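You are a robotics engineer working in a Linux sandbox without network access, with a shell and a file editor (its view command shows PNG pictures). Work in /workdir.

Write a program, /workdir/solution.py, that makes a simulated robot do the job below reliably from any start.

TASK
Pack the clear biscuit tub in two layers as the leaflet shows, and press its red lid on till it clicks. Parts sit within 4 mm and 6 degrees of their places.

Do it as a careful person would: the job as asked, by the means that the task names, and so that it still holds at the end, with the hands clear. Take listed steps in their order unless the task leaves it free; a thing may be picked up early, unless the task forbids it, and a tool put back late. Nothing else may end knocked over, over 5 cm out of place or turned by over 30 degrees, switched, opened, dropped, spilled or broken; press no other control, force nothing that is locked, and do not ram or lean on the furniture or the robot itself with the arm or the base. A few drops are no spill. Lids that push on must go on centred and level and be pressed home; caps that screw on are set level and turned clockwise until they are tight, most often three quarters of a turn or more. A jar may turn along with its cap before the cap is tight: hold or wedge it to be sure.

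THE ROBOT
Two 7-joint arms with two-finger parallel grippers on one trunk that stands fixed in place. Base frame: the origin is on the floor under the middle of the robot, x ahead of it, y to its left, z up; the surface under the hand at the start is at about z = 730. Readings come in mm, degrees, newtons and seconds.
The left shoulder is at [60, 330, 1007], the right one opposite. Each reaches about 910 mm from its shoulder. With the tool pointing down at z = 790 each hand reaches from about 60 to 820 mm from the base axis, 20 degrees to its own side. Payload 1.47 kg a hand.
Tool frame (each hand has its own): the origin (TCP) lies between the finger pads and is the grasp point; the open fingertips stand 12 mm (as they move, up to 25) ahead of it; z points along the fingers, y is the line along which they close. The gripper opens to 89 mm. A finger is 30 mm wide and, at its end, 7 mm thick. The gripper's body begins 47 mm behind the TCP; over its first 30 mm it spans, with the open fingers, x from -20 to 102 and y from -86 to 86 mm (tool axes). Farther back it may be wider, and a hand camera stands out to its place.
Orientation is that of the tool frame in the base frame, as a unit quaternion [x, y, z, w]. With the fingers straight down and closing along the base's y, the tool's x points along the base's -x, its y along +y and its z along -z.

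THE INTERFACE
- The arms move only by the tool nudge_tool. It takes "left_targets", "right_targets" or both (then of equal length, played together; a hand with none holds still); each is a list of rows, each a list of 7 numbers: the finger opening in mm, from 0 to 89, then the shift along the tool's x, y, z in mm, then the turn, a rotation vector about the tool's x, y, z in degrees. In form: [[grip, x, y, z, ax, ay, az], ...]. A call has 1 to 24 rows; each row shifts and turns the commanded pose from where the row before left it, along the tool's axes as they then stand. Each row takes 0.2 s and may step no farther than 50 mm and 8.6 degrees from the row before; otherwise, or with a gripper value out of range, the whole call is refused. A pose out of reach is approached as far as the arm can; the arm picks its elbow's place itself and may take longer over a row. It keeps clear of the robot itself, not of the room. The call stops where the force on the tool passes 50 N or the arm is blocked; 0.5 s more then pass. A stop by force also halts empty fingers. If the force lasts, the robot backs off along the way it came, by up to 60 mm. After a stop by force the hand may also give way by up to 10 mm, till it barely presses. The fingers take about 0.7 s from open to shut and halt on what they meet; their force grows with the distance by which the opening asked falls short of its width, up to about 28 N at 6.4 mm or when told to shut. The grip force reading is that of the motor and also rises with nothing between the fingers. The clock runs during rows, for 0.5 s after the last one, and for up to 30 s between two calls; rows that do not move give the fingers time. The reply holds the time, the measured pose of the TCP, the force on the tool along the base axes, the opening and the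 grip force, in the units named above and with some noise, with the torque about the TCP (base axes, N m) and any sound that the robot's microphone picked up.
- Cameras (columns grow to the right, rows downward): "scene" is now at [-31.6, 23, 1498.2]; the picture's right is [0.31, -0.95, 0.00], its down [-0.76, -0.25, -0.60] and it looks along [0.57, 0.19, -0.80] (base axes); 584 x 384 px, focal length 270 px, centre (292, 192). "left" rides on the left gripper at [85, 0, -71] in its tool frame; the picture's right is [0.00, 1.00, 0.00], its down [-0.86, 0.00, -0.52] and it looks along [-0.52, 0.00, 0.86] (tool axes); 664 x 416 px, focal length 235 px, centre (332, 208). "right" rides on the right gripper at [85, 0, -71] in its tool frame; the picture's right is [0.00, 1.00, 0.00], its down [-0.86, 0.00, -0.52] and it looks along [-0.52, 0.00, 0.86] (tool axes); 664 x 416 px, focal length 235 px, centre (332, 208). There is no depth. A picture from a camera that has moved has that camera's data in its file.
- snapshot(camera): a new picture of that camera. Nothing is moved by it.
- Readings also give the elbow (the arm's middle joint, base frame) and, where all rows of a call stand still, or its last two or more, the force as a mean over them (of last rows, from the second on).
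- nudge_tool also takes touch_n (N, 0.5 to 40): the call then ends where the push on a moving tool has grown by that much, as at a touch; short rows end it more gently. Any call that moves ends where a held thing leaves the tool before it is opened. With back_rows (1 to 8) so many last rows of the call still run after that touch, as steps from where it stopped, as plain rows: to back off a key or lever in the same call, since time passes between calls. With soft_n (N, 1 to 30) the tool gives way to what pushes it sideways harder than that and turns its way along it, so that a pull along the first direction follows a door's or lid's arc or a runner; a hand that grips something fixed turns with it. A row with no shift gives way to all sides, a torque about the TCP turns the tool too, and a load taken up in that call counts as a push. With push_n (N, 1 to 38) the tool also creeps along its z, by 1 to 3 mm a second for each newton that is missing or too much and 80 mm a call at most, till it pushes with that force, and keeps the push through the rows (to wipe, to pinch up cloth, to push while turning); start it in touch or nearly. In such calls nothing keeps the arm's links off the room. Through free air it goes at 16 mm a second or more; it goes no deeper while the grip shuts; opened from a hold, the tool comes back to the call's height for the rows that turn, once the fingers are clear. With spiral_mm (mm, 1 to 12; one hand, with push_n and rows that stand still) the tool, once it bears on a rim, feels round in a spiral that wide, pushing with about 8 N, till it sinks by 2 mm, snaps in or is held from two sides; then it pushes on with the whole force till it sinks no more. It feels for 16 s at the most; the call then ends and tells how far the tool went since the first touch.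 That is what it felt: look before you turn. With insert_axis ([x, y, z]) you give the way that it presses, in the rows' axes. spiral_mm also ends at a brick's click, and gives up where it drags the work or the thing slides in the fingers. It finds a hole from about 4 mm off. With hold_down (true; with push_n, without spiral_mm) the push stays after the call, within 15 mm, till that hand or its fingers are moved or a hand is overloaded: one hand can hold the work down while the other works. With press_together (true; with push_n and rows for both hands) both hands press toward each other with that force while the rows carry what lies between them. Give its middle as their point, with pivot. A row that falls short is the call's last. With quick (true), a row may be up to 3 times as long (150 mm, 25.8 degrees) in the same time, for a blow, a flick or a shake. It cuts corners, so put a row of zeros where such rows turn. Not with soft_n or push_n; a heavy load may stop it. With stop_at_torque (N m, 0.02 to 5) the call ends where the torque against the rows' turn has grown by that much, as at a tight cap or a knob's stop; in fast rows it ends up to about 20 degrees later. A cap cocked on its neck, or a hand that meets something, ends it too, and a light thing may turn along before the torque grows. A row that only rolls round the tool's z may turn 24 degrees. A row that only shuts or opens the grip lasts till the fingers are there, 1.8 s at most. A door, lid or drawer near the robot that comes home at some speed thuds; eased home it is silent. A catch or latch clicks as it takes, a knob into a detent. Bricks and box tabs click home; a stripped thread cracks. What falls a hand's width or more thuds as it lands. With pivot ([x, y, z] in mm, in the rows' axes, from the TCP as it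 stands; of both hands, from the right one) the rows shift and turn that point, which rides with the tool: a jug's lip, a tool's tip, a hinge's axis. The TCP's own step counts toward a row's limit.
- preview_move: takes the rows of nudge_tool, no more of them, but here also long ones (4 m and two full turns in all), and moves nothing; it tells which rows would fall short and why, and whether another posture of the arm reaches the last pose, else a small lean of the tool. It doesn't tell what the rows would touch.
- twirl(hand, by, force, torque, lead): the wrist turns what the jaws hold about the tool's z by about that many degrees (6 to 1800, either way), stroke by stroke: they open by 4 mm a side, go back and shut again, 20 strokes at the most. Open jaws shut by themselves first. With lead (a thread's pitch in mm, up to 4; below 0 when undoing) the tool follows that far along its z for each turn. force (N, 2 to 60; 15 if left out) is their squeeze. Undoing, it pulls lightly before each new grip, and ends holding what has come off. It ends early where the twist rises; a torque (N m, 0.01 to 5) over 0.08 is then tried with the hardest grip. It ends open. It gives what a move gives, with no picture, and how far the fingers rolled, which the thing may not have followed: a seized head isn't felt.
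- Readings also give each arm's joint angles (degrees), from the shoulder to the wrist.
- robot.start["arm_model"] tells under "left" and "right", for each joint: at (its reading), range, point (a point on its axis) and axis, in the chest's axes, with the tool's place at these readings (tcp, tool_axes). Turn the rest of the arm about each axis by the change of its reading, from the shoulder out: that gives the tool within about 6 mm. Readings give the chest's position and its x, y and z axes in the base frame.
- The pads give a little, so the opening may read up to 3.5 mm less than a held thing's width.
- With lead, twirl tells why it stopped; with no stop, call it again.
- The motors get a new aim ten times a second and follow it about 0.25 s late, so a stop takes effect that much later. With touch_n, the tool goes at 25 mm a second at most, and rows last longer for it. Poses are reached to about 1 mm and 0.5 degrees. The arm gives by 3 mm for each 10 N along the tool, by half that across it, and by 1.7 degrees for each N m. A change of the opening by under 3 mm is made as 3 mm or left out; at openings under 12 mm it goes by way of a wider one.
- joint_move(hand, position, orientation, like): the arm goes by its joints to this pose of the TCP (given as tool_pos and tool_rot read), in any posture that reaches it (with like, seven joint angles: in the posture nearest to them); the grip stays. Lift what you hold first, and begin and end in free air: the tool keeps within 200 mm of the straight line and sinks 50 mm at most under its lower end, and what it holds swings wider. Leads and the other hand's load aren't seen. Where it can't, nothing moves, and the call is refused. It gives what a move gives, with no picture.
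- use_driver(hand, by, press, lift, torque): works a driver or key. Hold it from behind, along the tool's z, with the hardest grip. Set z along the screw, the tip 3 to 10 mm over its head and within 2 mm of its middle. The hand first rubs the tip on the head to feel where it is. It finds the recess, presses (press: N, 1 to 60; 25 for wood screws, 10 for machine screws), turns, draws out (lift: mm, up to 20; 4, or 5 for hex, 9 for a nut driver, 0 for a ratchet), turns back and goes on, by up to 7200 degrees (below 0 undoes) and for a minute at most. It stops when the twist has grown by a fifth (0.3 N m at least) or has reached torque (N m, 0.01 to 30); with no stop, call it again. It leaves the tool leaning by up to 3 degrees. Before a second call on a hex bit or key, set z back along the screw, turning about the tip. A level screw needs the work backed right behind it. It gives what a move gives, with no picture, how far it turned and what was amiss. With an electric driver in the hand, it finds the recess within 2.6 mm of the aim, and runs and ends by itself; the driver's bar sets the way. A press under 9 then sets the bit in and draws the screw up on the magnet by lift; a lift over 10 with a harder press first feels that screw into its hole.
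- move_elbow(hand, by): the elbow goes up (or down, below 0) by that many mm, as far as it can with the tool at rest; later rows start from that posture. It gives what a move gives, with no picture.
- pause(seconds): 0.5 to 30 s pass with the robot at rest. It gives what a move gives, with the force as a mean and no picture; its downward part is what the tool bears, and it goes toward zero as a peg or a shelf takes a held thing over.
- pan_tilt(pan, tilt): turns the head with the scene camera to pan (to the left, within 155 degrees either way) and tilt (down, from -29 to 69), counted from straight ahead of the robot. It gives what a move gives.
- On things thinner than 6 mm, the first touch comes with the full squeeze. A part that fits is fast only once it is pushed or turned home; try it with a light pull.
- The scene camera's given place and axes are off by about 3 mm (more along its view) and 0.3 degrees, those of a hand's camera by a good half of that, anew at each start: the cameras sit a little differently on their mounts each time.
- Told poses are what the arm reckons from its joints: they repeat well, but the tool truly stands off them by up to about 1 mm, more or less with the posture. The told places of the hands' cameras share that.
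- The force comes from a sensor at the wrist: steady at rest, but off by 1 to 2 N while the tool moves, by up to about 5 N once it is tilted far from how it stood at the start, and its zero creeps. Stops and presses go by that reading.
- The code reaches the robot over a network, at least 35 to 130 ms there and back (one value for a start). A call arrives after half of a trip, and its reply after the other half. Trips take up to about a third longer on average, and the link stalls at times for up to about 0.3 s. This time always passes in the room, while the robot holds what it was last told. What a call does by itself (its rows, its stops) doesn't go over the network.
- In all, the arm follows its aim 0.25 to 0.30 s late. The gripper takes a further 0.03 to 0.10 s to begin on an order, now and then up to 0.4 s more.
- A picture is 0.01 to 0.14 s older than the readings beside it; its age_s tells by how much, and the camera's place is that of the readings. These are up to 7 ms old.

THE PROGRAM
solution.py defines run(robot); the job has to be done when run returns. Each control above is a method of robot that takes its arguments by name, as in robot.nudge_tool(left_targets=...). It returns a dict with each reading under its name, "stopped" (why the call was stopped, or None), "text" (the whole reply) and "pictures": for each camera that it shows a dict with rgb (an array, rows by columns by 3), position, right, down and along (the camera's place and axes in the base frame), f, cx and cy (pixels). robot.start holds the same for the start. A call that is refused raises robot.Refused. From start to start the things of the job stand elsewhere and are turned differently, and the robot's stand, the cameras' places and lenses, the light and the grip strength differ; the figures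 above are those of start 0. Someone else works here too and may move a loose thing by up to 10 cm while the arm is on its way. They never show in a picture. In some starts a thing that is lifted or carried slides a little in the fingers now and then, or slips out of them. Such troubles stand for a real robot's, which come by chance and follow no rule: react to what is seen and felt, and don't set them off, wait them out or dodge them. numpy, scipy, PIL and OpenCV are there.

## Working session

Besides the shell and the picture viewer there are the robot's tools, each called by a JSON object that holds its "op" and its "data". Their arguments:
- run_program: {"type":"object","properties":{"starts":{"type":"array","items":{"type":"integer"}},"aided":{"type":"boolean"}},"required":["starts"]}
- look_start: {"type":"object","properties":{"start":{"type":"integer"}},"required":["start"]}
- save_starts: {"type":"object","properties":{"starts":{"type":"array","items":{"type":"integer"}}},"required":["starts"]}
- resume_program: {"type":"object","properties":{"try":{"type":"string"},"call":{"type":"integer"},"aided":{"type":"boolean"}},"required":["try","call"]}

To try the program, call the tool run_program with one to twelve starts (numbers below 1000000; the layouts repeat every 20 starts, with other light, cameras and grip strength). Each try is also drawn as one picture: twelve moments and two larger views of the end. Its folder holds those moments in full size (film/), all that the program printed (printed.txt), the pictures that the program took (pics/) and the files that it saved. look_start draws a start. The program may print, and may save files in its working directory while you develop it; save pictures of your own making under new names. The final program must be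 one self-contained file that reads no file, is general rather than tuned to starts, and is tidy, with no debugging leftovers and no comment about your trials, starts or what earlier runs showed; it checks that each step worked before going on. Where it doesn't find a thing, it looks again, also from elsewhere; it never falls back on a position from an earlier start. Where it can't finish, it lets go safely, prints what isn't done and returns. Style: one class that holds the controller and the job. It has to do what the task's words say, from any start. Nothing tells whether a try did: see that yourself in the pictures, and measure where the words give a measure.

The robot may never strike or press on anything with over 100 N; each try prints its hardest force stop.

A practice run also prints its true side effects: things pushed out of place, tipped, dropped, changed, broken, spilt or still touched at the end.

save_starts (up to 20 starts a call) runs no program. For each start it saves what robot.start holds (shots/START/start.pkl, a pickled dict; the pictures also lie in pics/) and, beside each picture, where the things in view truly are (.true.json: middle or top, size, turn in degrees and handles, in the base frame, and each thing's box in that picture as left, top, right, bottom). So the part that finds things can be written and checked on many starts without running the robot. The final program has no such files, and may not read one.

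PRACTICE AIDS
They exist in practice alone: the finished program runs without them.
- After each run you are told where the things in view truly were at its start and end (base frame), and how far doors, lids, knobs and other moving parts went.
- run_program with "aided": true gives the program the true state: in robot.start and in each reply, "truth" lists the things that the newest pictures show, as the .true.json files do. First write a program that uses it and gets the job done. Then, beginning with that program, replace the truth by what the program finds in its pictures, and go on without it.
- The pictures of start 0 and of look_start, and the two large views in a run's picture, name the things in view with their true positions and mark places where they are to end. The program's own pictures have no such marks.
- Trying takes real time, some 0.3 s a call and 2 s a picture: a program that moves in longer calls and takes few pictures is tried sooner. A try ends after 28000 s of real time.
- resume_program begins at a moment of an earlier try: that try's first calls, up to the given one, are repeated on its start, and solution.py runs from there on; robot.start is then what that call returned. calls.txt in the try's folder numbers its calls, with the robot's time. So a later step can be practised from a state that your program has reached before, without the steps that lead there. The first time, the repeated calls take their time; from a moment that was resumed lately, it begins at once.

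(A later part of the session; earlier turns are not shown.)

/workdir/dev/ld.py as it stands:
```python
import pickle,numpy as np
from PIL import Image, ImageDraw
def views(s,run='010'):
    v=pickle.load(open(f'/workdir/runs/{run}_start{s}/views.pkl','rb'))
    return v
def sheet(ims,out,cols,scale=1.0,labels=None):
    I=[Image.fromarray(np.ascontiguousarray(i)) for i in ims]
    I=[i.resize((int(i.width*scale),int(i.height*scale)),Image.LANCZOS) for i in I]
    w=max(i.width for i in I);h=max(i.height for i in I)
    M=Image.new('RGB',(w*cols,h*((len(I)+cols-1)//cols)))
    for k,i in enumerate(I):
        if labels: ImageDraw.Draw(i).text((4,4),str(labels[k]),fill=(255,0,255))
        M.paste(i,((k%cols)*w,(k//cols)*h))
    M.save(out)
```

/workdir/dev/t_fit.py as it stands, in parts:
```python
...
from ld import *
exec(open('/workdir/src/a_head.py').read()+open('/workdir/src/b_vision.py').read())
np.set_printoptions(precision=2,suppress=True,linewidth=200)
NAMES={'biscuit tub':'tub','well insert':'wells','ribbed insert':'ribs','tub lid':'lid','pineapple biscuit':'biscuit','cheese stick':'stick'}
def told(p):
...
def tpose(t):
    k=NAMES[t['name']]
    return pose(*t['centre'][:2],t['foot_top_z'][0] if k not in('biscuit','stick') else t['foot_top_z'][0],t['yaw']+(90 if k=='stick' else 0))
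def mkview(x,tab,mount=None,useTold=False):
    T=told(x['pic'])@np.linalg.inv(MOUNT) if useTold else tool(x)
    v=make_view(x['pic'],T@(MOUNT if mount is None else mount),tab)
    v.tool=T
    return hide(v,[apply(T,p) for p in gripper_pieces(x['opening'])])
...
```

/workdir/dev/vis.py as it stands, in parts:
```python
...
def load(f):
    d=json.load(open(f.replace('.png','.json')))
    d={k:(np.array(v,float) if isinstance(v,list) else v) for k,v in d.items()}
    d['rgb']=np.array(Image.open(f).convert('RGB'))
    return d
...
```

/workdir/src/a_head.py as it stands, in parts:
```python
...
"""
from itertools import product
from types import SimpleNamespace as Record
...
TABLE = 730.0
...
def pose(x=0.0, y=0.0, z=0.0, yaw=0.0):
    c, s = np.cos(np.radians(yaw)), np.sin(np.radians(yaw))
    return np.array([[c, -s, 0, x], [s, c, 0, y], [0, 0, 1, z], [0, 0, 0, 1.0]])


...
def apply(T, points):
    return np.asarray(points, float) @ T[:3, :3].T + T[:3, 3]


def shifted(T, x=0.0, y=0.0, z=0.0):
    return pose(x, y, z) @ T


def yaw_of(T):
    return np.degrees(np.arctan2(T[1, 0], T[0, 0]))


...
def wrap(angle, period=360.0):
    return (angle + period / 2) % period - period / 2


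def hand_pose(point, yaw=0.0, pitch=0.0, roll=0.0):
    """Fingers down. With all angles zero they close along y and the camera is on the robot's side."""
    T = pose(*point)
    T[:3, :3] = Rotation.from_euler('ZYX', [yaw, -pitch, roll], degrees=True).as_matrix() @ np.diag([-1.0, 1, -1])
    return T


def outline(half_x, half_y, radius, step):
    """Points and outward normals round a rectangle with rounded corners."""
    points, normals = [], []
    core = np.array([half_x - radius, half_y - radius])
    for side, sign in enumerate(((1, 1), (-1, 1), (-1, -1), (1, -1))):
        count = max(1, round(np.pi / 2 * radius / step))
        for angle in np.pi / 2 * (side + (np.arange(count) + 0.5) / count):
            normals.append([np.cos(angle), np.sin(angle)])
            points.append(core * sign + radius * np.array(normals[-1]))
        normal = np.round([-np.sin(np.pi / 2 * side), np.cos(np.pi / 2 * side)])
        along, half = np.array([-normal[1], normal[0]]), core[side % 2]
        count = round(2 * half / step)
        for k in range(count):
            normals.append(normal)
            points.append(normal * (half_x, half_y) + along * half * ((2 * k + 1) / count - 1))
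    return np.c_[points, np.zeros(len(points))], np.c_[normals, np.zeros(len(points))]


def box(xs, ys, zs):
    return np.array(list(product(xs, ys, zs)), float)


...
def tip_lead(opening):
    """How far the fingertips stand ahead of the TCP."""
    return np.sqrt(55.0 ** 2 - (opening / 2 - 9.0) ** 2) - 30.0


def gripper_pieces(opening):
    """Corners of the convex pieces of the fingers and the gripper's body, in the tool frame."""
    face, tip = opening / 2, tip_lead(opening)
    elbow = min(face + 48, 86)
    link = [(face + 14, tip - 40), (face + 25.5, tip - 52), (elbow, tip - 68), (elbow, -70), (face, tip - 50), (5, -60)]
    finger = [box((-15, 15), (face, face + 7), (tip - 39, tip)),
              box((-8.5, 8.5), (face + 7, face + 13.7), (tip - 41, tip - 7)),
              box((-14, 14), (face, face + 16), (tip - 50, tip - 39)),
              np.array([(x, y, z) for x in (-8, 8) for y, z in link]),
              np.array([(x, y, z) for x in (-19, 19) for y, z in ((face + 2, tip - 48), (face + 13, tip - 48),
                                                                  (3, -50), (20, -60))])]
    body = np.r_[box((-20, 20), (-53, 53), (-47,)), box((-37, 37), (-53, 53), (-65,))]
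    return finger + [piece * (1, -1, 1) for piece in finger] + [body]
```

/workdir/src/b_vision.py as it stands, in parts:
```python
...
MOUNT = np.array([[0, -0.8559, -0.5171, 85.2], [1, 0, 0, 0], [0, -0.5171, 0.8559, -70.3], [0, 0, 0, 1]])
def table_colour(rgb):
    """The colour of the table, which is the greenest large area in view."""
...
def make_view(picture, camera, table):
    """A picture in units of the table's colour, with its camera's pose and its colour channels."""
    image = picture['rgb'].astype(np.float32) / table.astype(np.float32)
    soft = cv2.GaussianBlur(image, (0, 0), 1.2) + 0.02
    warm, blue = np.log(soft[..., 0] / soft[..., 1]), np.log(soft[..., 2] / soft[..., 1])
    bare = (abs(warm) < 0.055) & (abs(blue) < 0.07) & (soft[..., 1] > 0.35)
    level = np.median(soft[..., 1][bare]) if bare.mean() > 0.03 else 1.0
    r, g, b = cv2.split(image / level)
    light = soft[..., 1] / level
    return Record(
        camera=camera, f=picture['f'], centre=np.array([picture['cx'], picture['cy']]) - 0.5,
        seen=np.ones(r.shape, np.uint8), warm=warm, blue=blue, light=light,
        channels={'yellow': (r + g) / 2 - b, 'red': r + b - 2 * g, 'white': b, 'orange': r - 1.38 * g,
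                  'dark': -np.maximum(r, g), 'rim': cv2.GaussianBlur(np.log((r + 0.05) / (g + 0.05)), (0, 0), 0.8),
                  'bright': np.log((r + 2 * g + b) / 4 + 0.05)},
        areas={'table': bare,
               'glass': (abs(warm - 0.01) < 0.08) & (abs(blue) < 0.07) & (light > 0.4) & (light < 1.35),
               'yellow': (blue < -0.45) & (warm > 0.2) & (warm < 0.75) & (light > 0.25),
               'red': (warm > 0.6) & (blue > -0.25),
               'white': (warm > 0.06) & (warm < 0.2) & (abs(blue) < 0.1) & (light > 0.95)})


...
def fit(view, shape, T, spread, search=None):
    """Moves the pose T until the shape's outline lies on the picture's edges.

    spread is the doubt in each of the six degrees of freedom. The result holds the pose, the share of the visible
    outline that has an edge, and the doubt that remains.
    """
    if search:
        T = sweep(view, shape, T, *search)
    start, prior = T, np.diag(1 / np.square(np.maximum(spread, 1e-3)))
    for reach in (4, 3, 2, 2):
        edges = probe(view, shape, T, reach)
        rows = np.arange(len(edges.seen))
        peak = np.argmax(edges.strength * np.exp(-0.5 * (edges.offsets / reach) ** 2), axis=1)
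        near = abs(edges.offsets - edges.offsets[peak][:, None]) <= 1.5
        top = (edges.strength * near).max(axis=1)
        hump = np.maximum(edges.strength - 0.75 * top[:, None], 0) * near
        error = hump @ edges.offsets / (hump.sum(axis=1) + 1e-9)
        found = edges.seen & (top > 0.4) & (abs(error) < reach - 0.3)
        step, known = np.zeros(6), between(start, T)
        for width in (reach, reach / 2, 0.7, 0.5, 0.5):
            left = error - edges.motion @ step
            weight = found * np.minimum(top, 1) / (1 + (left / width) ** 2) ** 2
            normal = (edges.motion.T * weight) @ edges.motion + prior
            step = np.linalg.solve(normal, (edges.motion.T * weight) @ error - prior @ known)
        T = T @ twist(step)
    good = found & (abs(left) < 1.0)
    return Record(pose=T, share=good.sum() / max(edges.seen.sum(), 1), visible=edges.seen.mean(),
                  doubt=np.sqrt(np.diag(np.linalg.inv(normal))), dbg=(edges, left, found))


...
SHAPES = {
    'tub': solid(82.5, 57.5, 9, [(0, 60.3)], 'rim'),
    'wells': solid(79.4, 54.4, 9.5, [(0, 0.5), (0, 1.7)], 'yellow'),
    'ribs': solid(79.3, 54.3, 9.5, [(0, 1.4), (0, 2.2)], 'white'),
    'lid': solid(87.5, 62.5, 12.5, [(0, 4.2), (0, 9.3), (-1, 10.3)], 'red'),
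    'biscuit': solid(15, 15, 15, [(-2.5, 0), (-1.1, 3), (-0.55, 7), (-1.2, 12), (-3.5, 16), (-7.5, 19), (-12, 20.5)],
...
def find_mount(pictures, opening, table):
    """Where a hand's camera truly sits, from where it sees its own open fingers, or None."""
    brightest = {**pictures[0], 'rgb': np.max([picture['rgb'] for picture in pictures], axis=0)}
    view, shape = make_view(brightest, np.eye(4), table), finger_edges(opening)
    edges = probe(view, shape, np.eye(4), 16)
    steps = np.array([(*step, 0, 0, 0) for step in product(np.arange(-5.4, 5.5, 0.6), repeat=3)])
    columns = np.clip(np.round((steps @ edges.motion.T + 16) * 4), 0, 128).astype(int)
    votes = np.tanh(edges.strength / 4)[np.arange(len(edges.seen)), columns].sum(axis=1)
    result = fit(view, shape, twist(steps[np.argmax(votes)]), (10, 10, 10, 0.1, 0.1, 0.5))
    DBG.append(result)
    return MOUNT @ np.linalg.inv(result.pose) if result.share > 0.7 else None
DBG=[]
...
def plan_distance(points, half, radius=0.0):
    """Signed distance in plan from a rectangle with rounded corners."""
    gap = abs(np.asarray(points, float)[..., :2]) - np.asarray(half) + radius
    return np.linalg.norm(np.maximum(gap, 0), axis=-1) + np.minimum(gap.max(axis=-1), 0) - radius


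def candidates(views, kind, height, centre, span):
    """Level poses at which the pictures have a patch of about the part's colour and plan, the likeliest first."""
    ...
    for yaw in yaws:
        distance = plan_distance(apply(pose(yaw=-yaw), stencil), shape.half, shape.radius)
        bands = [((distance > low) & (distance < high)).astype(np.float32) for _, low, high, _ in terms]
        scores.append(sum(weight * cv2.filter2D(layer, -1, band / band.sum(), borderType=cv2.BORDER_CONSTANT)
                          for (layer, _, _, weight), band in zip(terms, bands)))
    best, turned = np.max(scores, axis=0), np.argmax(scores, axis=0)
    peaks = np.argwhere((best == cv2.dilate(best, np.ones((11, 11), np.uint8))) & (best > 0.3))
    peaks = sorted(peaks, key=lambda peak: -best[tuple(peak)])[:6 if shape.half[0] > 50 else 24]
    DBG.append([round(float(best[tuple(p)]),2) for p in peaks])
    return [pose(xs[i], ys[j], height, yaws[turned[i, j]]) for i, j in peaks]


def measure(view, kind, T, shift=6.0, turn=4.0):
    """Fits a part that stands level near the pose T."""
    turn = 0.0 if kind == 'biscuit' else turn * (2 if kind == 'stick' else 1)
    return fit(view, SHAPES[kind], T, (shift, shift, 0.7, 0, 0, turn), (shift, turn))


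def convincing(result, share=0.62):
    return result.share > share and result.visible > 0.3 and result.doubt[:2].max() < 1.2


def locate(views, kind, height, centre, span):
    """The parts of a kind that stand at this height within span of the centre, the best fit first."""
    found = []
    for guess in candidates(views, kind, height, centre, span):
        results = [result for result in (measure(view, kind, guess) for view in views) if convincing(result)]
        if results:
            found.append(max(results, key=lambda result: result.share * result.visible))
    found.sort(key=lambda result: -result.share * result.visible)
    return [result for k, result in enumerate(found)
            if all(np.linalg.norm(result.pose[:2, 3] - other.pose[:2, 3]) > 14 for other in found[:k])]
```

View /tmp/a.png

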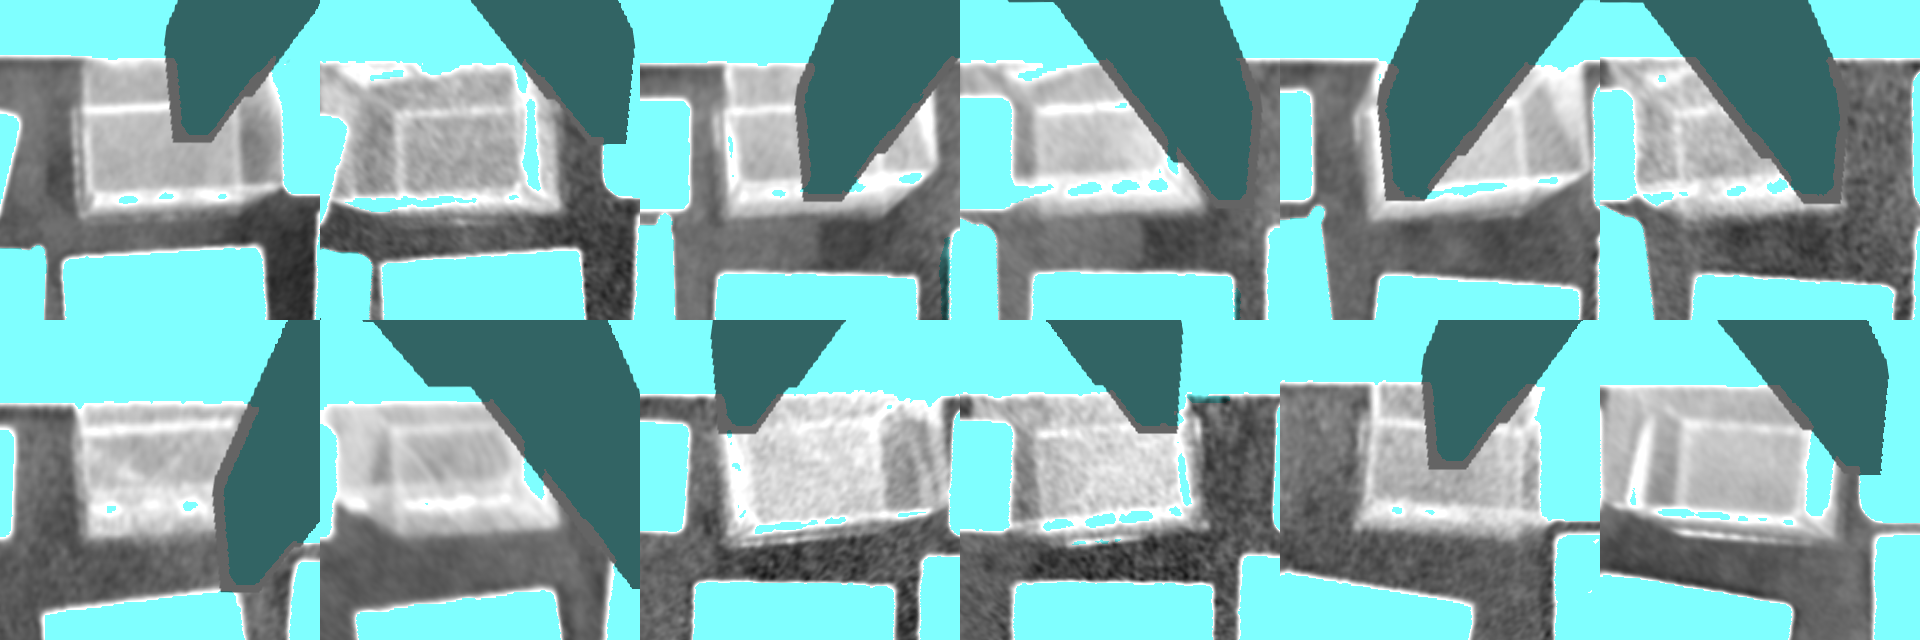

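```bash
cd /workdir && python3 - <<'E'
s=open('src/b_vision.py').read()
s=s.replace("'glass': (abs(warm - 0.01) < 0.08)","'glass': (abs(warm - 0.02) < 0.09)")
s=s.replace("    good = found & (abs(left) < 1.0)\n","    good = found & (abs(left) < 1.0)\n")
s=s.replace("    return Record(pose=T, share=good.sum() / max(edges.seen.sum(), 1), visible=edges.seen.mean(),","    return Record(pose=T, share=np.sum(good * np.minimum(top, 1)) / max(edges.seen.sum(), 1), visible=edges.seen.mean(),")
open('src/b_vision.py','w').write(s)
E
cat > /tmp/t10.py <<'E'
exec(open('/workdir/dev/t_fit.py').read())
TV=pickle.load(open('/tmp/tubviews.pkl','rb'))
for s in (1,2,3,4,8,10,13,19):
    V=views(s)
    for x in V:
        if x['tag'][:3]=='tub':
            X=[y for y in V if y['hand']==x['hand']]; tab=table_colour(X[0]['pic']['rgb'])
            TV.append((s,x,tab,find_mount([y['pic'] for y in X],x['opening'],tab),[tpose(t) for t in x['truth'] if t['name']=='biscuit tub'][0]))
out=[]
for i,(s,x,tab,Mc,T) in enumerate(TV):
    v=mkview(x,tab,Mc); C=candidates([v],'tub',730,T[:2,3]+(20,-20),(220,220)); sc=DBG[-1]
    R=[measure(v,'tub',c) for c in C]
    good=[(np.linalg.norm(r.pose[:2,3]-T[:2,3])<2.5 and abs(wrap(yaw_of(r.pose)-yaw_of(T),180))<1.5) for r in R]
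    g=[k for k in range(len(R)) if good[k]]; b=[k for k in range(len(R)) if not good[k] and R[k].doubt[:2].max()<1.2]
    out.append(f"{s}.{i%7 if i<42 else x['tag']}:"+(f"#{g[0]} {sc[g[0]]:.2f}/{R[g[0]].share:.2f}" if g else f'MISS {np.round(C[0][:2,3]-T[:2,3])} d{R[0].doubt[:2].max():.1f}')+(f" bad {sc[b[0]]:.2f}/{max(R[k].share for k in b):.2f}" if b else ''))
for k in range(0,len(out),7): print(' | '.join(out[k:k+7]))
E
python3 /tmp/t10.py
```

```text
21.0:#0 0.54/0.81 bad 0.46/0.59 | 21.1:#0 0.80/0.95 bad 0.51/0.71 | 21.2:#1 0.54/0.91 bad 0.57/0.63 | 21.3:#2 0.46/0.95 bad 0.48/0.75 | 21.4:#0 0.68/0.95 bad 0.45/0.53 | 21.5:#0 0.65/0.95 bad 0.59/0.68 | 21.6:#0 0.79/0.92 bad 0.65/0.63
24.0:#0 0.64/0.84 bad 0.51/0.53 | 24.1:#0 0.75/0.89 bad 0.61/0.65 | 24.2:#0 0.85/0.86 bad 0.51/0.58 | 24.3:#0 0.67/0.95 bad 0.51/0.83 | 24.4:#0 0.80/0.91 bad 0.52/0.50 | 24.5:#0 0.70/0.81 bad 0.48/0.43 | 24.6:#0 0.82/0.81 bad 0.59/0.48
35.0:#1 0.51/0.74 bad 0.52/0.48 | 35.1:#0 0.88/1.00 bad 0.55/0.70 | 35.2:MISS [ 1. -9.] d0.7 bad 0.72/0.59 | 35.3:#0 0.61/0.86 bad 0.47/0.20 | 35.4:#0 0.76/0.87 bad 0.51/0.51 | 35.5:#0 0.71/0.88 bad 0.57/0.63 | 35.6:#0 0.79/0.77 bad 0.56/0.51
38.0:#0 0.48/0.78 bad 0.42/0.54 | 38.1:#0 0.50/0.82 bad 0.45/0.62 | 38.2:MISS [ 1. -9.] d0.4 bad 0.56/0.65 | 38.3:#0 0.48/0.94 bad 0.42/0.81 | 38.4:#0 0.67/0.90 bad 0.48/0.58 | 38.5:MISS [-2.  9.] d0.2 bad 0.61/0.70 | 38.6:#0 0.70/0.95 bad 0.59/0.54
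26.0:#0 0.67/0.74 bad 0.54/0.46 | 26.1:#0 0.76/0.92 bad 0.54/0.50 | 26.2:#0 0.79/0.96 bad 0.51/0.54 | 26.3:MISS [ 1. -6.] d1.8 bad 0.37/0.37 | 26.4:#0 0.85/0.86 bad 0.63/0.48 | 26.5:#0 0.78/0.80 bad 0.55/0.27 | 26.6:#0 0.90/0.97 bad 0.61/0.45
20.0:#0 0.59/0.74 bad 0.56/0.56 | 20.1:#0 0.59/0.81 bad 0.56/0.62 | 20.2:#0 0.72/0.92 bad 0.56/0.58 | 20.3:#0 0.60/0.95 bad 0.45/0.45 | 20.4:#0 0.74/0.73 bad 0.64/0.47 | 20.5:#0 0.76/0.90 bad 0.55/0.59 | 20.6:#0 0.94/0.95 bad 0.78/0.53
1.tubR:#0 1.04/0.97 bad 0.73/0.56 | 1.tub90:#0 0.69/0.93 bad 0.59/0.60 | 1.tub0:#0 0.74/0.82 bad 0.52/0.56 | 2.tubR:#0 0.78/0.97 bad 0.65/0.52 | 2.tub90:MISS [ 1. -9.] d4.3 bad 0.57/0.76 | 2.tub0:#0 0.70/0.90 bad 0.67/0.52 | 3.tubR:#0 1.01/0.98 bad 0.62/0.61
3.tub90:#0 0.64/0.93 bad 0.58/0.61 | 3.tub0:#2 0.60/0.87 bad 0.62/0.57 | 4.tubR:#0 0.86/0.89 bad 0.67/0.60 | 4.tub90:#0 0.85/0.89 bad 0.55/0.65 | 4.tub0:#0 0.76/0.86 bad 0.60/0.50 | 8.tubR:#0 0.73/1.00 bad 0.49/0.43 | 8.tub90:MISS [  1. -24.] d0.4 bad 0.70/0.53
8.tub0:#0 0.63/0.88 bad 0.60/0.55 | 10.tubR:#0 0.72/0.99 bad 0.49/0.68 | 10.tub90:#0 0.59/0.95 bad 0.52/0.76 | 10.tub0:#0 0.72/0.92 bad 0.69/0.55 | 13.tub90:#2 0.48/0.83 bad 0.50/0.52 | 13.tub0:#0 0.55/0.64 bad 0.49/0.47 | 19.tubR:#0 0.76/0.85 bad 0.65/0.56
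19.tub90:#0 0.80/0.95 bad 0.52/0.66 | 19.tub0:#2 0.55/0.68 bad 0.61/0.45
```

```bash
cd /workdir && python3 - <<'E'
s=open('src/b_vision.py').read()
s=s.replace("    DBG.append([round(float(best[tuple(p)]),2) for p in peaks])\n","").replace("    DBG.append(result)\n","").replace("DBG=[]\n","")
s=s.replace("(measure(view, kind, guess) for view in views) if convincing(result)]","(measure(view, kind, guess, 12.0 if kind == 'tub' else 6.0) for view in views)\n                   if convincing(result, 0.72)]")
s=s.replace("found.append(max(results, key=lambda result: result.share * result.visible))","found.append(min(results, key=lambda result: result.doubt[:2].max()))")
s=s.replace("found.sort(key=lambda result: -result.share * result.visible)","found.sort(key=lambda result: -result.share)")
s=s.replace("return MOUNT @ np.linalg.inv(result.pose) if result.share > 0.7 else None","return pose(0.25) @ MOUNT @ np.linalg.inv(result.pose) if result.share > 0.8 else None")
open('src/b_vision.py','w').write(s)
s=open('src/a_head.py').read()
s=s.replace("from itertools import product","from functools import lru_cache\nfrom itertools import combinations, product")
s=s.replace("def outline(",'''def hand_angles(T):
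    return Rotation.from_matrix(T[:3, :3] * (-1, 1, -1)).as_euler('ZYX', degrees=True) * (1, -1, 1)


def outline(''')
s=s.replace("body = np.r_[box((-20, 20), (-53, 53), (-47,)), box((-37, 37), (-53, 53), (-65,))]","body = np.r_[box((-20, 20), (-53, 53), (-47,)), box((-37, 37), (-53, 53), (-56, -65))]")
s+='''
@lru_cache(maxsize=None)
def gripper_cloud(opening):
    """Points all over the fingers, the body, the camera and the wrist, in the tool frame."""
    points = [box((88,), (-19, 0, 19), (-61,)), box((104,), (-19, 0, 19), (-83,)), box((65,), (-19, 19), (-63,)),
              box((-45, 45), (-45, 45), (-110, -180, -250))]
    for piece in gripper_pieces(opening):
        spacing = 4 if piece[:, 2].max() > -25 else 8
        points += [np.linspace(a, b, int(np.linalg.norm(a - b) / spacing) + 2) for a, b in combinations(piece, 2)]
    points = np.concatenate(points)
    return points[np.unique(np.round(points / 2), axis=0, return_index=True)[1]]

'''
open('src/a_head.py','w').write(s)
E
cat > src/c_plan.py <<'E'


# ---------------------------------------------------------------- the parts and their places

NAMES = {'tub': 'tub', 'wells': 'well insert', 'biscuit': 'pineapple biscuit', 'ribs': 'ribbed insert',
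         'stick': 'cheese stick', 'lid': 'lid'}
RIM = 62.0                                            # the tub's height
SHEET = 4.0                                           # how far a baking sheet lifts what lies on it
SAFE = TABLE + RIM + 14                               # nothing that travels hangs lower than this
SEAT = {'wells': 4.0, 'ribs': 33.0, 'lid': 55.5}      # the height of their undersides in the packed tub
LAYER = {'biscuit': 'wells', 'stick': 'ribs'}
SLOTS = {'biscuit': [pose(x, y, 3) for y in (28, -28) for x in (-50, 50, 0)],
         'stick': [pose(x, 0, 3, 90) for x in (-56, 56, -23, 23)]}

# The upright blocks that a part is made of: x, y, half length, half width, corner radius, height.
BLOCKS = {
    'wells': [(0, 0, 79.5, 54.5, 9, 3), (0, 0, 16, 5, 1, 28)] + [(x, y, 4, 4, 4, 29) for x in (-71, 71) for y in (-47, 47)],
    'ribs': [(0, 0, 79.5, 54.5, 9, 3), (0, 0, 4, 15, 1, 23)],
    'lid': [(0, 0, 87.5, 62.5, 12, 10), (0, 0, 27.5, 8, 1, 35)],
    'biscuit': [(0, 0, 15, 15, 15, 20)],
    'stick': [(0, 0, 29.5, 8, 3, 15)],
    'tub': [(0, y, 84, 1.5, 0, RIM) for y in (-57.5, 57.5)] + [(x, 0, 1.5, 59, 0, RIM) for x in (-82.5, 82.5)]
           + [(x, y, 4, 4, 3, RIM) for x in (-81, 81) for y in (-56, 56)],
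}


def part_pieces(kind, T):
    """Corners of a part's blocks."""
    return [apply(T, box((x - a, x + a), (y - b, y + b), (0, top))) for x, y, a, b, _, top in BLOCKS[kind]]


def clearance(points, parts, wall):
    """For each set of points, the least distance to these parts and to the leaflet.

    The parts count as solid below their tops, so the result also holds for the way straight up. The leaflet leans back
    by about 20 degrees from its foot, which is no nearer than x = wall.
    """
    gaps = ((wall - points[..., 0]) * 0.94 + (points[..., 2] - TABLE) * 0.34).min(axis=-1)
    heights = points[..., 2].reshape(-1, points.shape[-2]).min(axis=0)
    for kind, T in parts:
        for x, y, a, b, radius, top in BLOCKS[kind]:
            low = heights < T[2, 3] + top + 10
            if low.any():
                local = apply(np.linalg.inv(T), points[..., low, :]) - (x, y, top)
                side, above = plan_distance(local, (a, b), radius), local[..., 2]
                gap = np.hypot(np.maximum(side, 0), np.maximum(above, 0)) + np.minimum(np.maximum(side, above), 0)
                gaps = np.minimum(gaps, gap.min(axis=-1))
    return gaps


def rear(kind, T):
    """How far from the robot a part extends."""
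    return apply(T, SHAPES[kind].points)[:, 0].max()


# ---------------------------------------------------------------- grasps and reach

SIDE = {'left': 1, 'right': -1}


def make_grasp(yaw, pitch, roll, width, centre, depth, floor, cost, squeeze, spare):
    """The tool's pose in a part's frame: the pads reach up to depth past the centre, but stay above the floor."""
    G = hand_pose((0, 0, 0), yaw, pitch, roll)
    drop = 15 * abs(G[2, 0]) + (width / 2 + 7) * abs(G[2, 1])
    depth = min(depth, (centre[2] - floor - drop) / -G[2, 2])
    G[:3, 3] = np.array(centre) + (depth - tip_lead(width)) * G[:3, 2]
    return Record(pose=G, width=width, depth=depth, ask=max(width - squeeze, 0), wide=width + spare,
                  loose=width + min(spare, 5), cost=cost + (pitch / 12) ** 2 + (roll / 8) ** 2)


def all_grasps():
    grasps = {kind: [] for kind in NAMES}
    for pitch in (-15, -10, -5, 0, 5, 10, 15, 20, 25, 30):
        for kind, yaw, width, height, floor, cost in (
                ('wells', 0, 10, 20, 10, 0), ('wells', 90, 32, 20, 8, 0.5), ('ribs', 90, 8, 17, 9, 0),
                ('ribs', 0, 30, 17, 6, 0.5), ('lid', 90, 55, 25, 13, 0), ('lid', 0, 16, 25, 13, 1.5)):
            grasps[kind].append(make_grasp(yaw, pitch, 0, width, (0, 0, height), 15, floor, cost, 20, 14))
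        grasps['stick'].append(make_grasp(90, pitch, 0, 58, (0, 0, 10), 4, 3.5, 0.3, 4.5, 10))
        for along, roll in product((0, -26, 26), (0, -5, 5)):
            grasps['stick'].append(make_grasp(0, pitch, roll, 15.5, (along, 0, 10), 4, 3.5, abs(along) / 20, 4.5, 10))
        for roll in (0, -5, 5, -8, 8, -11, 11):
            grasps['biscuit'].append(make_grasp(0, pitch, roll, 28.5, (0, 0, 8), 2.5, 1.2, 0, 3.5, 11))
    return {kind: [grasp for grasp in options if grasp.depth >= 0] for kind, options in grasps.items()}


GRASPS = all_grasps()


def wrist_turn(hand, T):
    """The hand's yaw from the line of its arm, counted the way in which its wrist has room."""
    yaw = np.arctan2(-T[..., 1, 0], -T[..., 0, 0])
    line = np.arctan2(T[..., 1, 3] - 330 * SIDE[hand], T[..., 0, 3] - 60)
    return wrap(SIDE[hand] * np.degrees(yaw - line) - 95) + 95


def strain(hand, T):
    """How awkward these tool poses are for an arm; infinite if it can't take them."""
    axis = T[..., :3, 2]
    wrist = T[..., :3, 3] - 247 * axis - (60, 330 * SIDE[hand], 1007)
    along = np.sum(wrist * axis, axis=-1)
    stretch = np.hypot(along, np.linalg.norm(wrist - along[..., None] * axis, axis=-1) - 76)
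    turn = abs(wrist_turn(hand, T) - 95)
    cost = (np.maximum(stretch - 590, 0) / 25) ** 2 + (np.maximum(turn - 80, 0) / 20) ** 2
    return np.where((stretch < 638) & (turn < 103), cost, np.inf)


def turns_of(kind):
    """The turns about the vertical that leave a part looking the same."""
    return np.array([pose(yaw=yaw) for yaw in range(0, 360, 5 if kind == 'biscuit' else 180)])


def hover(T, cloud, height=SAFE):
    """The pose straight above T at which the lowest of these tool points is at the height."""
    return shifted(T, z=height - apply(T, cloud)[:, 2].min())


def posture_costs(hand, poses, lift):
    """The strain of working at these poses and above them; hands whose camera is on the robot's side see better."""
    return np.maximum(strain(hand, poses), strain(hand, pose(z=lift) @ poses)) + 0.3 * (1 + poses[:, 0, 0])


def best_pose(poses, costs, opening, parts, wall):
    """The cheapest of these tool poses once the room round the gripper is counted in: its cost, pose and room."""
    usable = np.isfinite(costs)
    if not usable.any():
        return np.inf, None, 0.0
    poses = poses[usable]
    points = gripper_cloud(opening) @ np.swapaxes(poses[:, :3, :3], 1, 2) + poses[:, None, :3, 3]
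    room = clearance(points, parts, wall)
    costs = costs[usable] + np.where(room > 0.3, np.maximum(4 - room, 0) ** 2, np.inf)
    best = np.argmin(costs)
    return costs[best], poses[best], room[best]


def plan_transfers(kind, source, target, parts, wall, hands):
    """The best few ways to take a part from the source to the target, each with its hand, grasp and tool poses."""
    options = []
    for hand, grasp in product(hands, GRASPS[kind]):
        ends = [T @ turns_of(kind) @ grasp.pose for T in (source, target)]
        costs = [posture_costs(hand, poses, SAFE + 15 - T[2, 3]) for poses, T in zip(ends, (source, target))]
        options.append((grasp.cost + costs[0].min() + costs[1].min(), hand, grasp, ends, costs))
    nearby = [[(other, T) for other, T in parts if np.linalg.norm(T[:2, 3] - end[:2, 3]) < SHAPES[other].half[0] + reach]
              for end, reach in ((source, 110), (target, 60))]
    plans = []
    for least, hand, grasp, ends, costs in sorted(options, key=lambda option: option[0]):
        if not np.isfinite(least) or (len(plans) >= 4 and least > plans[0].cost):
            break
        put_cost, put, room = best_pose(ends[1], costs[1], grasp.loose, nearby[1], wall)
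        if np.isfinite(put_cost):
            take_cost, take, _ = best_pose(ends[0], costs[0], grasp.wide, nearby[0], max(wall, rear(kind, source) + 8))
            if np.isfinite(take_cost):
                plans.append(Record(hand=hand, grasp=grasp, take=take, put=put, room=room,
                                    cost=grasp.cost + take_cost + put_cost))
                plans.sort(key=lambda plan: plan.cost)
    return plans[:6]
E
cat > /tmp/t11.py <<'E'
exec(open('/workdir/dev/t_fit.py').read()); exec(open('/workdir/src/c_plan.py').read())
import json,glob,time
print(len(gripper_cloud(33.0)),{k:len(v) for k,v in GRASPS.items()})
def layout(s):
    th={}
    for f in glob.glob(f'/workdir/shots/{s}/pics/*.true.json'):
        j=json.load(open(f)); j=j if isinstance(j,list) else j.get('things',j)
        for t in j:
            if t['name'] in NM: th[t['name'],tuple(t['centre'])]=t
    return [(NM[t['name']],pose(*t['centre'][:2],t['centre'][2]-t['size'][2]/2,t['yaw']+(90 if NM[t['name']]=='stick' else 0))) for t in th.values()]
NM={'biscuit tub':'tub','well insert':'wells','ribbed insert':'ribs','tub lid':'lid','pineapple biscuit':'biscuit','cheese stick':'stick'}
import sys
for s in map(int,sys.argv[1:]):
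    L=layout(s); tub=[T for k,T in L if k=='tub'][0]; tub=pose(*tub[:3,3],wrap(yaw_of(tub)+90,180)-90); wall=rear('tub',tub)+8; out=f'{s}:'; t0=time.time()
    for kind in('wells','biscuit','ribs','stick','lid'):
        tg=[tub@pose(z=SEAT[kind])] if kind in SEAT else [tub@pose(z=SEAT[LAYER[kind]])@S for S in SLOTS[kind]]
        src=sorted([T for k,T in L if k==kind],key=lambda T:np.linalg.norm(T[:2,3]-tub[:2,3])); out+=' '+kind
        for S,T in zip(src,tg):
            L=[(k,X) for k,X in L if X is not S]
            P=plan_transfers(kind,S,T,L,wall,('left','right')); L.append((kind,T))
            if not P: out+=' NONE'; continue
            p=P[0]; a=hand_angles(p.put); out+=f" {p.hand[0]}{p.grasp.width:.0f}({a[0]:.0f},{a[1]:.0f},{a[2]:.0f})r{min(p.room,9):.1f}c{p.cost:.0f}"
    print(out,round(time.time()-t0))
E
python3 /tmp/t11.py 0 1 4 3 10 11 12 13
```

```text
3246 {'tub': 0, 'wells': 20, 'biscuit': 47, 'ribs': 20, 'stick': 84, 'lid': 20}
0: wells l10(86,-0,0)r9.0c0 biscuit l28(26,10,5)r1.3c9 l28(146,-10,5)r1.3c9 l28(1,-0,0)r4.5c0 l28(146,10,-5)r1.3c9 l28(26,-10,-5)r1.3c9 l28(1,-0,0)r4.5c0 ribs l8(-4,-0,0)r9.0c1 stick l58(86,-0,0)r7.0c1 l58(86,-0,0)r7.0c1 l58(86,-0,0)r7.0c1 l58(86,-0,0)r7.0c1 lid r55(-4,10,0)r9.0c1 26
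1: wells l10(86,-0,0)r9.0c0 biscuit l28(26,10,5)r1.3c9 r28(-34,10,-5)r1.3c9 r28(1,-0,0)r4.5c0 r28(-34,-10,5)r1.3c9 r28(26,-10,-5)r1.3c9 r28(1,-0,0)r4.5c0 ribs l8(-4,-0,0)r9.0c0 stick l58(86,-0,0)r7.0c1 l58(86,-0,0)r7.0c1 r58(-94,-0,0)r7.0c1 l58(86,-0,0)r7.0c1 lid r55(-4,-0,0)r9.0c0 29
4: wells l32(15,-0,0)r9.0c1 biscuit l28(45,10,5)r1.3c9 r28(-15,10,-5)r1.3c9 l28(10,-0,0)r4.5c0 r28(-15,-10,5)r1.3c9 l28(45,-10,-5)r1.3c9 l28(10,-0,0)r4.5c0 ribs l8(15,-0,0)r9.0c1 stick r58(-75,-0,0)r7.0c1 r58(-75,-0,0)r7.0c1 r58(-75,-0,0)r7.0c1 r58(-75,-0,0)r7.0c1 lid r55(15,-0,0)r9.0c0 33
3: wells l10(94,-5,0)r9.0c1 biscuit l28(34,10,5)r1.3c9 l28(-26,10,-5)r1.3c10 l28(-1,10,0)r3.2c1 l28(154,10,-5)r1.3c9 l28(39,-15,-5)r1.3c11 l28(4,5,0)r4.5c1 ribs l8(4,5,0)r9.0c0 stick l58(94,-0,0)r7.0c1 l58(94,-10,0)r4.5c2 l58(94,-0,0)r7.0c1 l58(94,-5,0)r5.8c1 lid r55(4,20,-0)r9.0c4 14
10: wells l10(95,-5,-0)r9.0c1 biscuit l28(35,10,5)r1.3c9 l28(-20,15,-5)r1.3c10 l28(-0,10,0)r3.2c4 l28(155,10,-5)r1.3c10 r28(10,-0,-11)r1.3c11 r28(5,5,0)r4.5c1 ribs l8(5,5,-0)r9.0c0 stick l58(95,-0,0)r7.0c1 r58(-85,-10,0)r4.5c2 l58(95,-5,-0)r5.8c1 l58(95,-10,0)r4.5c2 lid r55(5,10,-0)r9.0c1 16
11: wells l32(-5,10,0)r9.0c2 biscuit l28(30,20,0)r1.5c9 l28(135,-15,-0)r1.2c10 l28(0,10,-0)r3.2c2 l28(170,-0,-11)r1.3c10 l28(0,-0,-11)r1.3c10 l28(-5,5,0)r4.5c0 ribs l8(175,-10,0)r9.0c2 stick l58(85,-0,0)r7.0c3 l58(85,-10,0)r4.5c5 l58(85,-5,0)r5.8c3 l58(85,-5,0)r5.8c4 lid l55(-5,25,0)r9.0c8 10
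12: wells l32(10,5,0)r9.0c1 biscuit l28(45,20,-0)r1.5c9 l28(-15,15,-5)r1.3c10 l28(5,10,0)r3.2c1 l28(5,-0,11)r1.3c9 l28(15,-0,-11)r1.3c11 l28(10,5,0)r4.5c1 ribs l8(10,-0,0)r9.0c2 stick l58(100,-0,0)r7.0c1 l58(100,-10,0)r4.5c3 l58(100,-5,0)r5.8c1 l58(100,-10,0)r4.5c2 lid l55(10,25,0)r9.0c6 10
13: wells l32(4,10,0)r9.0c2 biscuit l28(39,20,0)r1.5c9 l28(4,15,-8)r1.1c11 l28(-1,10,0)r3.2c3 l28(-1,0,11)r1.3c10 l28(9,-0,-11)r1.3c11 l28(4,5,0)r4.5c0 ribs l8(4,10,0)r9.0c2 stick l58(94,-5,0)r5.8c3 l16(4,15,-5)r1.6c8 l58(94,-10,0)r4.5c4 l58(94,-15,-0)r4.5c5 lid l55(4,25,0)r9.0c8 9
```

```bash
cd /workdir && ls && ls src dev runs && cat src/a_head.py
```

```text
dev
pics
runs
shots
solution.py
src
start0
dev:
base.py
bundle.py
gb.py
ld.py
mont.py
t_fit.py
vis.py

runs:
002_start0
003_start0
004_start0
005_start0
006_start0
007_start0
008_start0
009_start0
010_start1
010_start10
010_start13
010_start19
010_start2
010_start3
010_start4
010_start8
011_start1
011_start4
012_start20
012_start21
012_start24
012_start26
012_start35
012_start38

src:
a_head.py
b_vision.py
c_plan.py
"""Packs the biscuit tub in two layers and presses its lid on.

Units are mm, degrees and newtons. A pose is a 4x4 matrix in the base frame. A part's own frame has its
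origin under its middle, x along its long side and z up.
"""
from functools import lru_cache
from itertools import combinations, product
from types import SimpleNamespace as Record

import cv2
import numpy as np
from scipy.spatial.transform import Rotation

TABLE = 730.0


# ---------------------------------------------------------------- geometry

def pose(x=0.0, y=0.0, z=0.0, yaw=0.0):
    c, s = np.cos(np.radians(yaw)), np.sin(np.radians(yaw))
    return np.array([[c, -s, 0, x], [s, c, 0, y], [0, 0, 1, z], [0, 0, 0, 1.0]])


def twist(step):
    """The pose made of a shift and a rotation vector."""
    T = pose(*step[:3])
    T[:3, :3] = Rotation.from_rotvec(step[3:], degrees=True).as_matrix()
    return T


def between(A, B):
    """The shift and rotation vector that lead from A to B, in A's axes."""
    D = np.linalg.inv(A) @ B
    return np.r_[D[:3, 3], Rotation.from_matrix(D[:3, :3]).as_rotvec(degrees=True)]


def apply(T, points):
    return np.asarray(points, float) @ T[:3, :3].T + T[:3, 3]


def shifted(T, x=0.0, y=0.0, z=0.0):
    return pose(x, y, z) @ T


def yaw_of(T):
    return np.degrees(np.arctan2(T[1, 0], T[0, 0]))


def tilt_of(T):
    return np.degrees(np.arccos(np.clip(abs(T[2, 2]), 0, 1)))


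def wrap(angle, period=360.0):
    return (angle + period / 2) % period - period / 2


def hand_pose(point, yaw=0.0, pitch=0.0, roll=0.0):
    """Fingers down. With all angles zero they close along y and the camera is on the robot's side."""
    T = pose(*point)
    T[:3, :3] = Rotation.from_euler('ZYX', [yaw, -pitch, roll], degrees=True).as_matrix() @ np.diag([-1.0, 1, -1])
    return T


def hand_angles(T):
    return Rotation.from_matrix(T[:3, :3] * (-1, 1, -1)).as_euler('ZYX', degrees=True) * (1, -1, 1)


def outline(half_x, half_y, radius, step):
    """Points and outward normals round a rectangle with rounded corners."""
    points, normals = [], []
    core = np.array([half_x - radius, half_y - radius])
    for side, sign in enumerate(((1, 1), (-1, 1), (-1, -1), (1, -1))):
        count = max(1, round(np.pi / 2 * radius / step))
        for angle in np.pi / 2 * (side + (np.arange(count) + 0.5) / count):
            normals.append([np.cos(angle), np.sin(angle)])
            points.append(core * sign + radius * np.array(normals[-1]))
        normal = np.round([-np.sin(np.pi / 2 * side), np.cos(np.pi / 2 * side)])
        along, half = np.array([-normal[1], normal[0]]), core[side % 2]
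        count = round(2 * half / step)
        for k in range(count):
            normals.append(normal)
            points.append(normal * (half_x, half_y) + along * half * ((2 * k + 1) / count - 1))
    return np.c_[points, np.zeros(len(points))], np.c_[normals, np.zeros(len(points))]


def box(xs, ys, zs):
    return np.array(list(product(xs, ys, zs)), float)


# ---------------------------------------------------------------- the gripper

def tip_lead(opening):
    """How far the fingertips stand ahead of the TCP."""
    return np.sqrt(55.0 ** 2 - (opening / 2 - 9.0) ** 2) - 30.0


def gripper_pieces(opening):
    """Corners of the convex pieces of the fingers and the gripper's body, in the tool frame."""
    face, tip = opening / 2, tip_lead(opening)
    elbow = min(face + 48, 86)
    link = [(face + 14, tip - 40), (face + 25.5, tip - 52), (elbow, tip - 68), (elbow, -70), (face, tip - 50), (5, -60)]
    finger = [box((-15, 15), (face, face + 7), (tip - 39, tip)),
              box((-8.5, 8.5), (face + 7, face + 13.7), (tip - 41, tip - 7)),
              box((-14, 14), (face, face + 16), (tip - 50, tip - 39)),
              np.array([(x, y, z) for x in (-8, 8) for y, z in link]),
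              np.array([(x, y, z) for x in (-19, 19) for y, z in ((face + 2, tip - 48), (face + 13, tip - 48),
                                                                  (3, -50), (20, -60))])]
    body = np.r_[box((-20, 20), (-53, 53), (-47,)), box((-37, 37), (-53, 53), (-56, -65))]
    return finger + [piece * (1, -1, 1) for piece in finger] + [body]


@lru_cache(maxsize=None)
def gripper_cloud(opening):
    """Points all over the fingers, the body, the camera and the wrist, in the tool frame."""
    points = [box((88,), (-19, 0, 19), (-61,)), box((104,), (-19, 0, 19), (-83,)), box((65,), (-19, 19), (-63,)),
              box((-45, 45), (-45, 45), (-110, -180, -250))]
    for piece in gripper_pieces(opening):
        spacing = 4 if piece[:, 2].max() > -25 else 8
        points += [np.linspace(a, b, int(np.linalg.norm(a - b) / spacing) + 2) for a, b in combinations(piece, 2)]
    points = np.concatenate(points)
    return points[np.unique(np.round(points / 2), axis=0, return_index=True)[1]]
```

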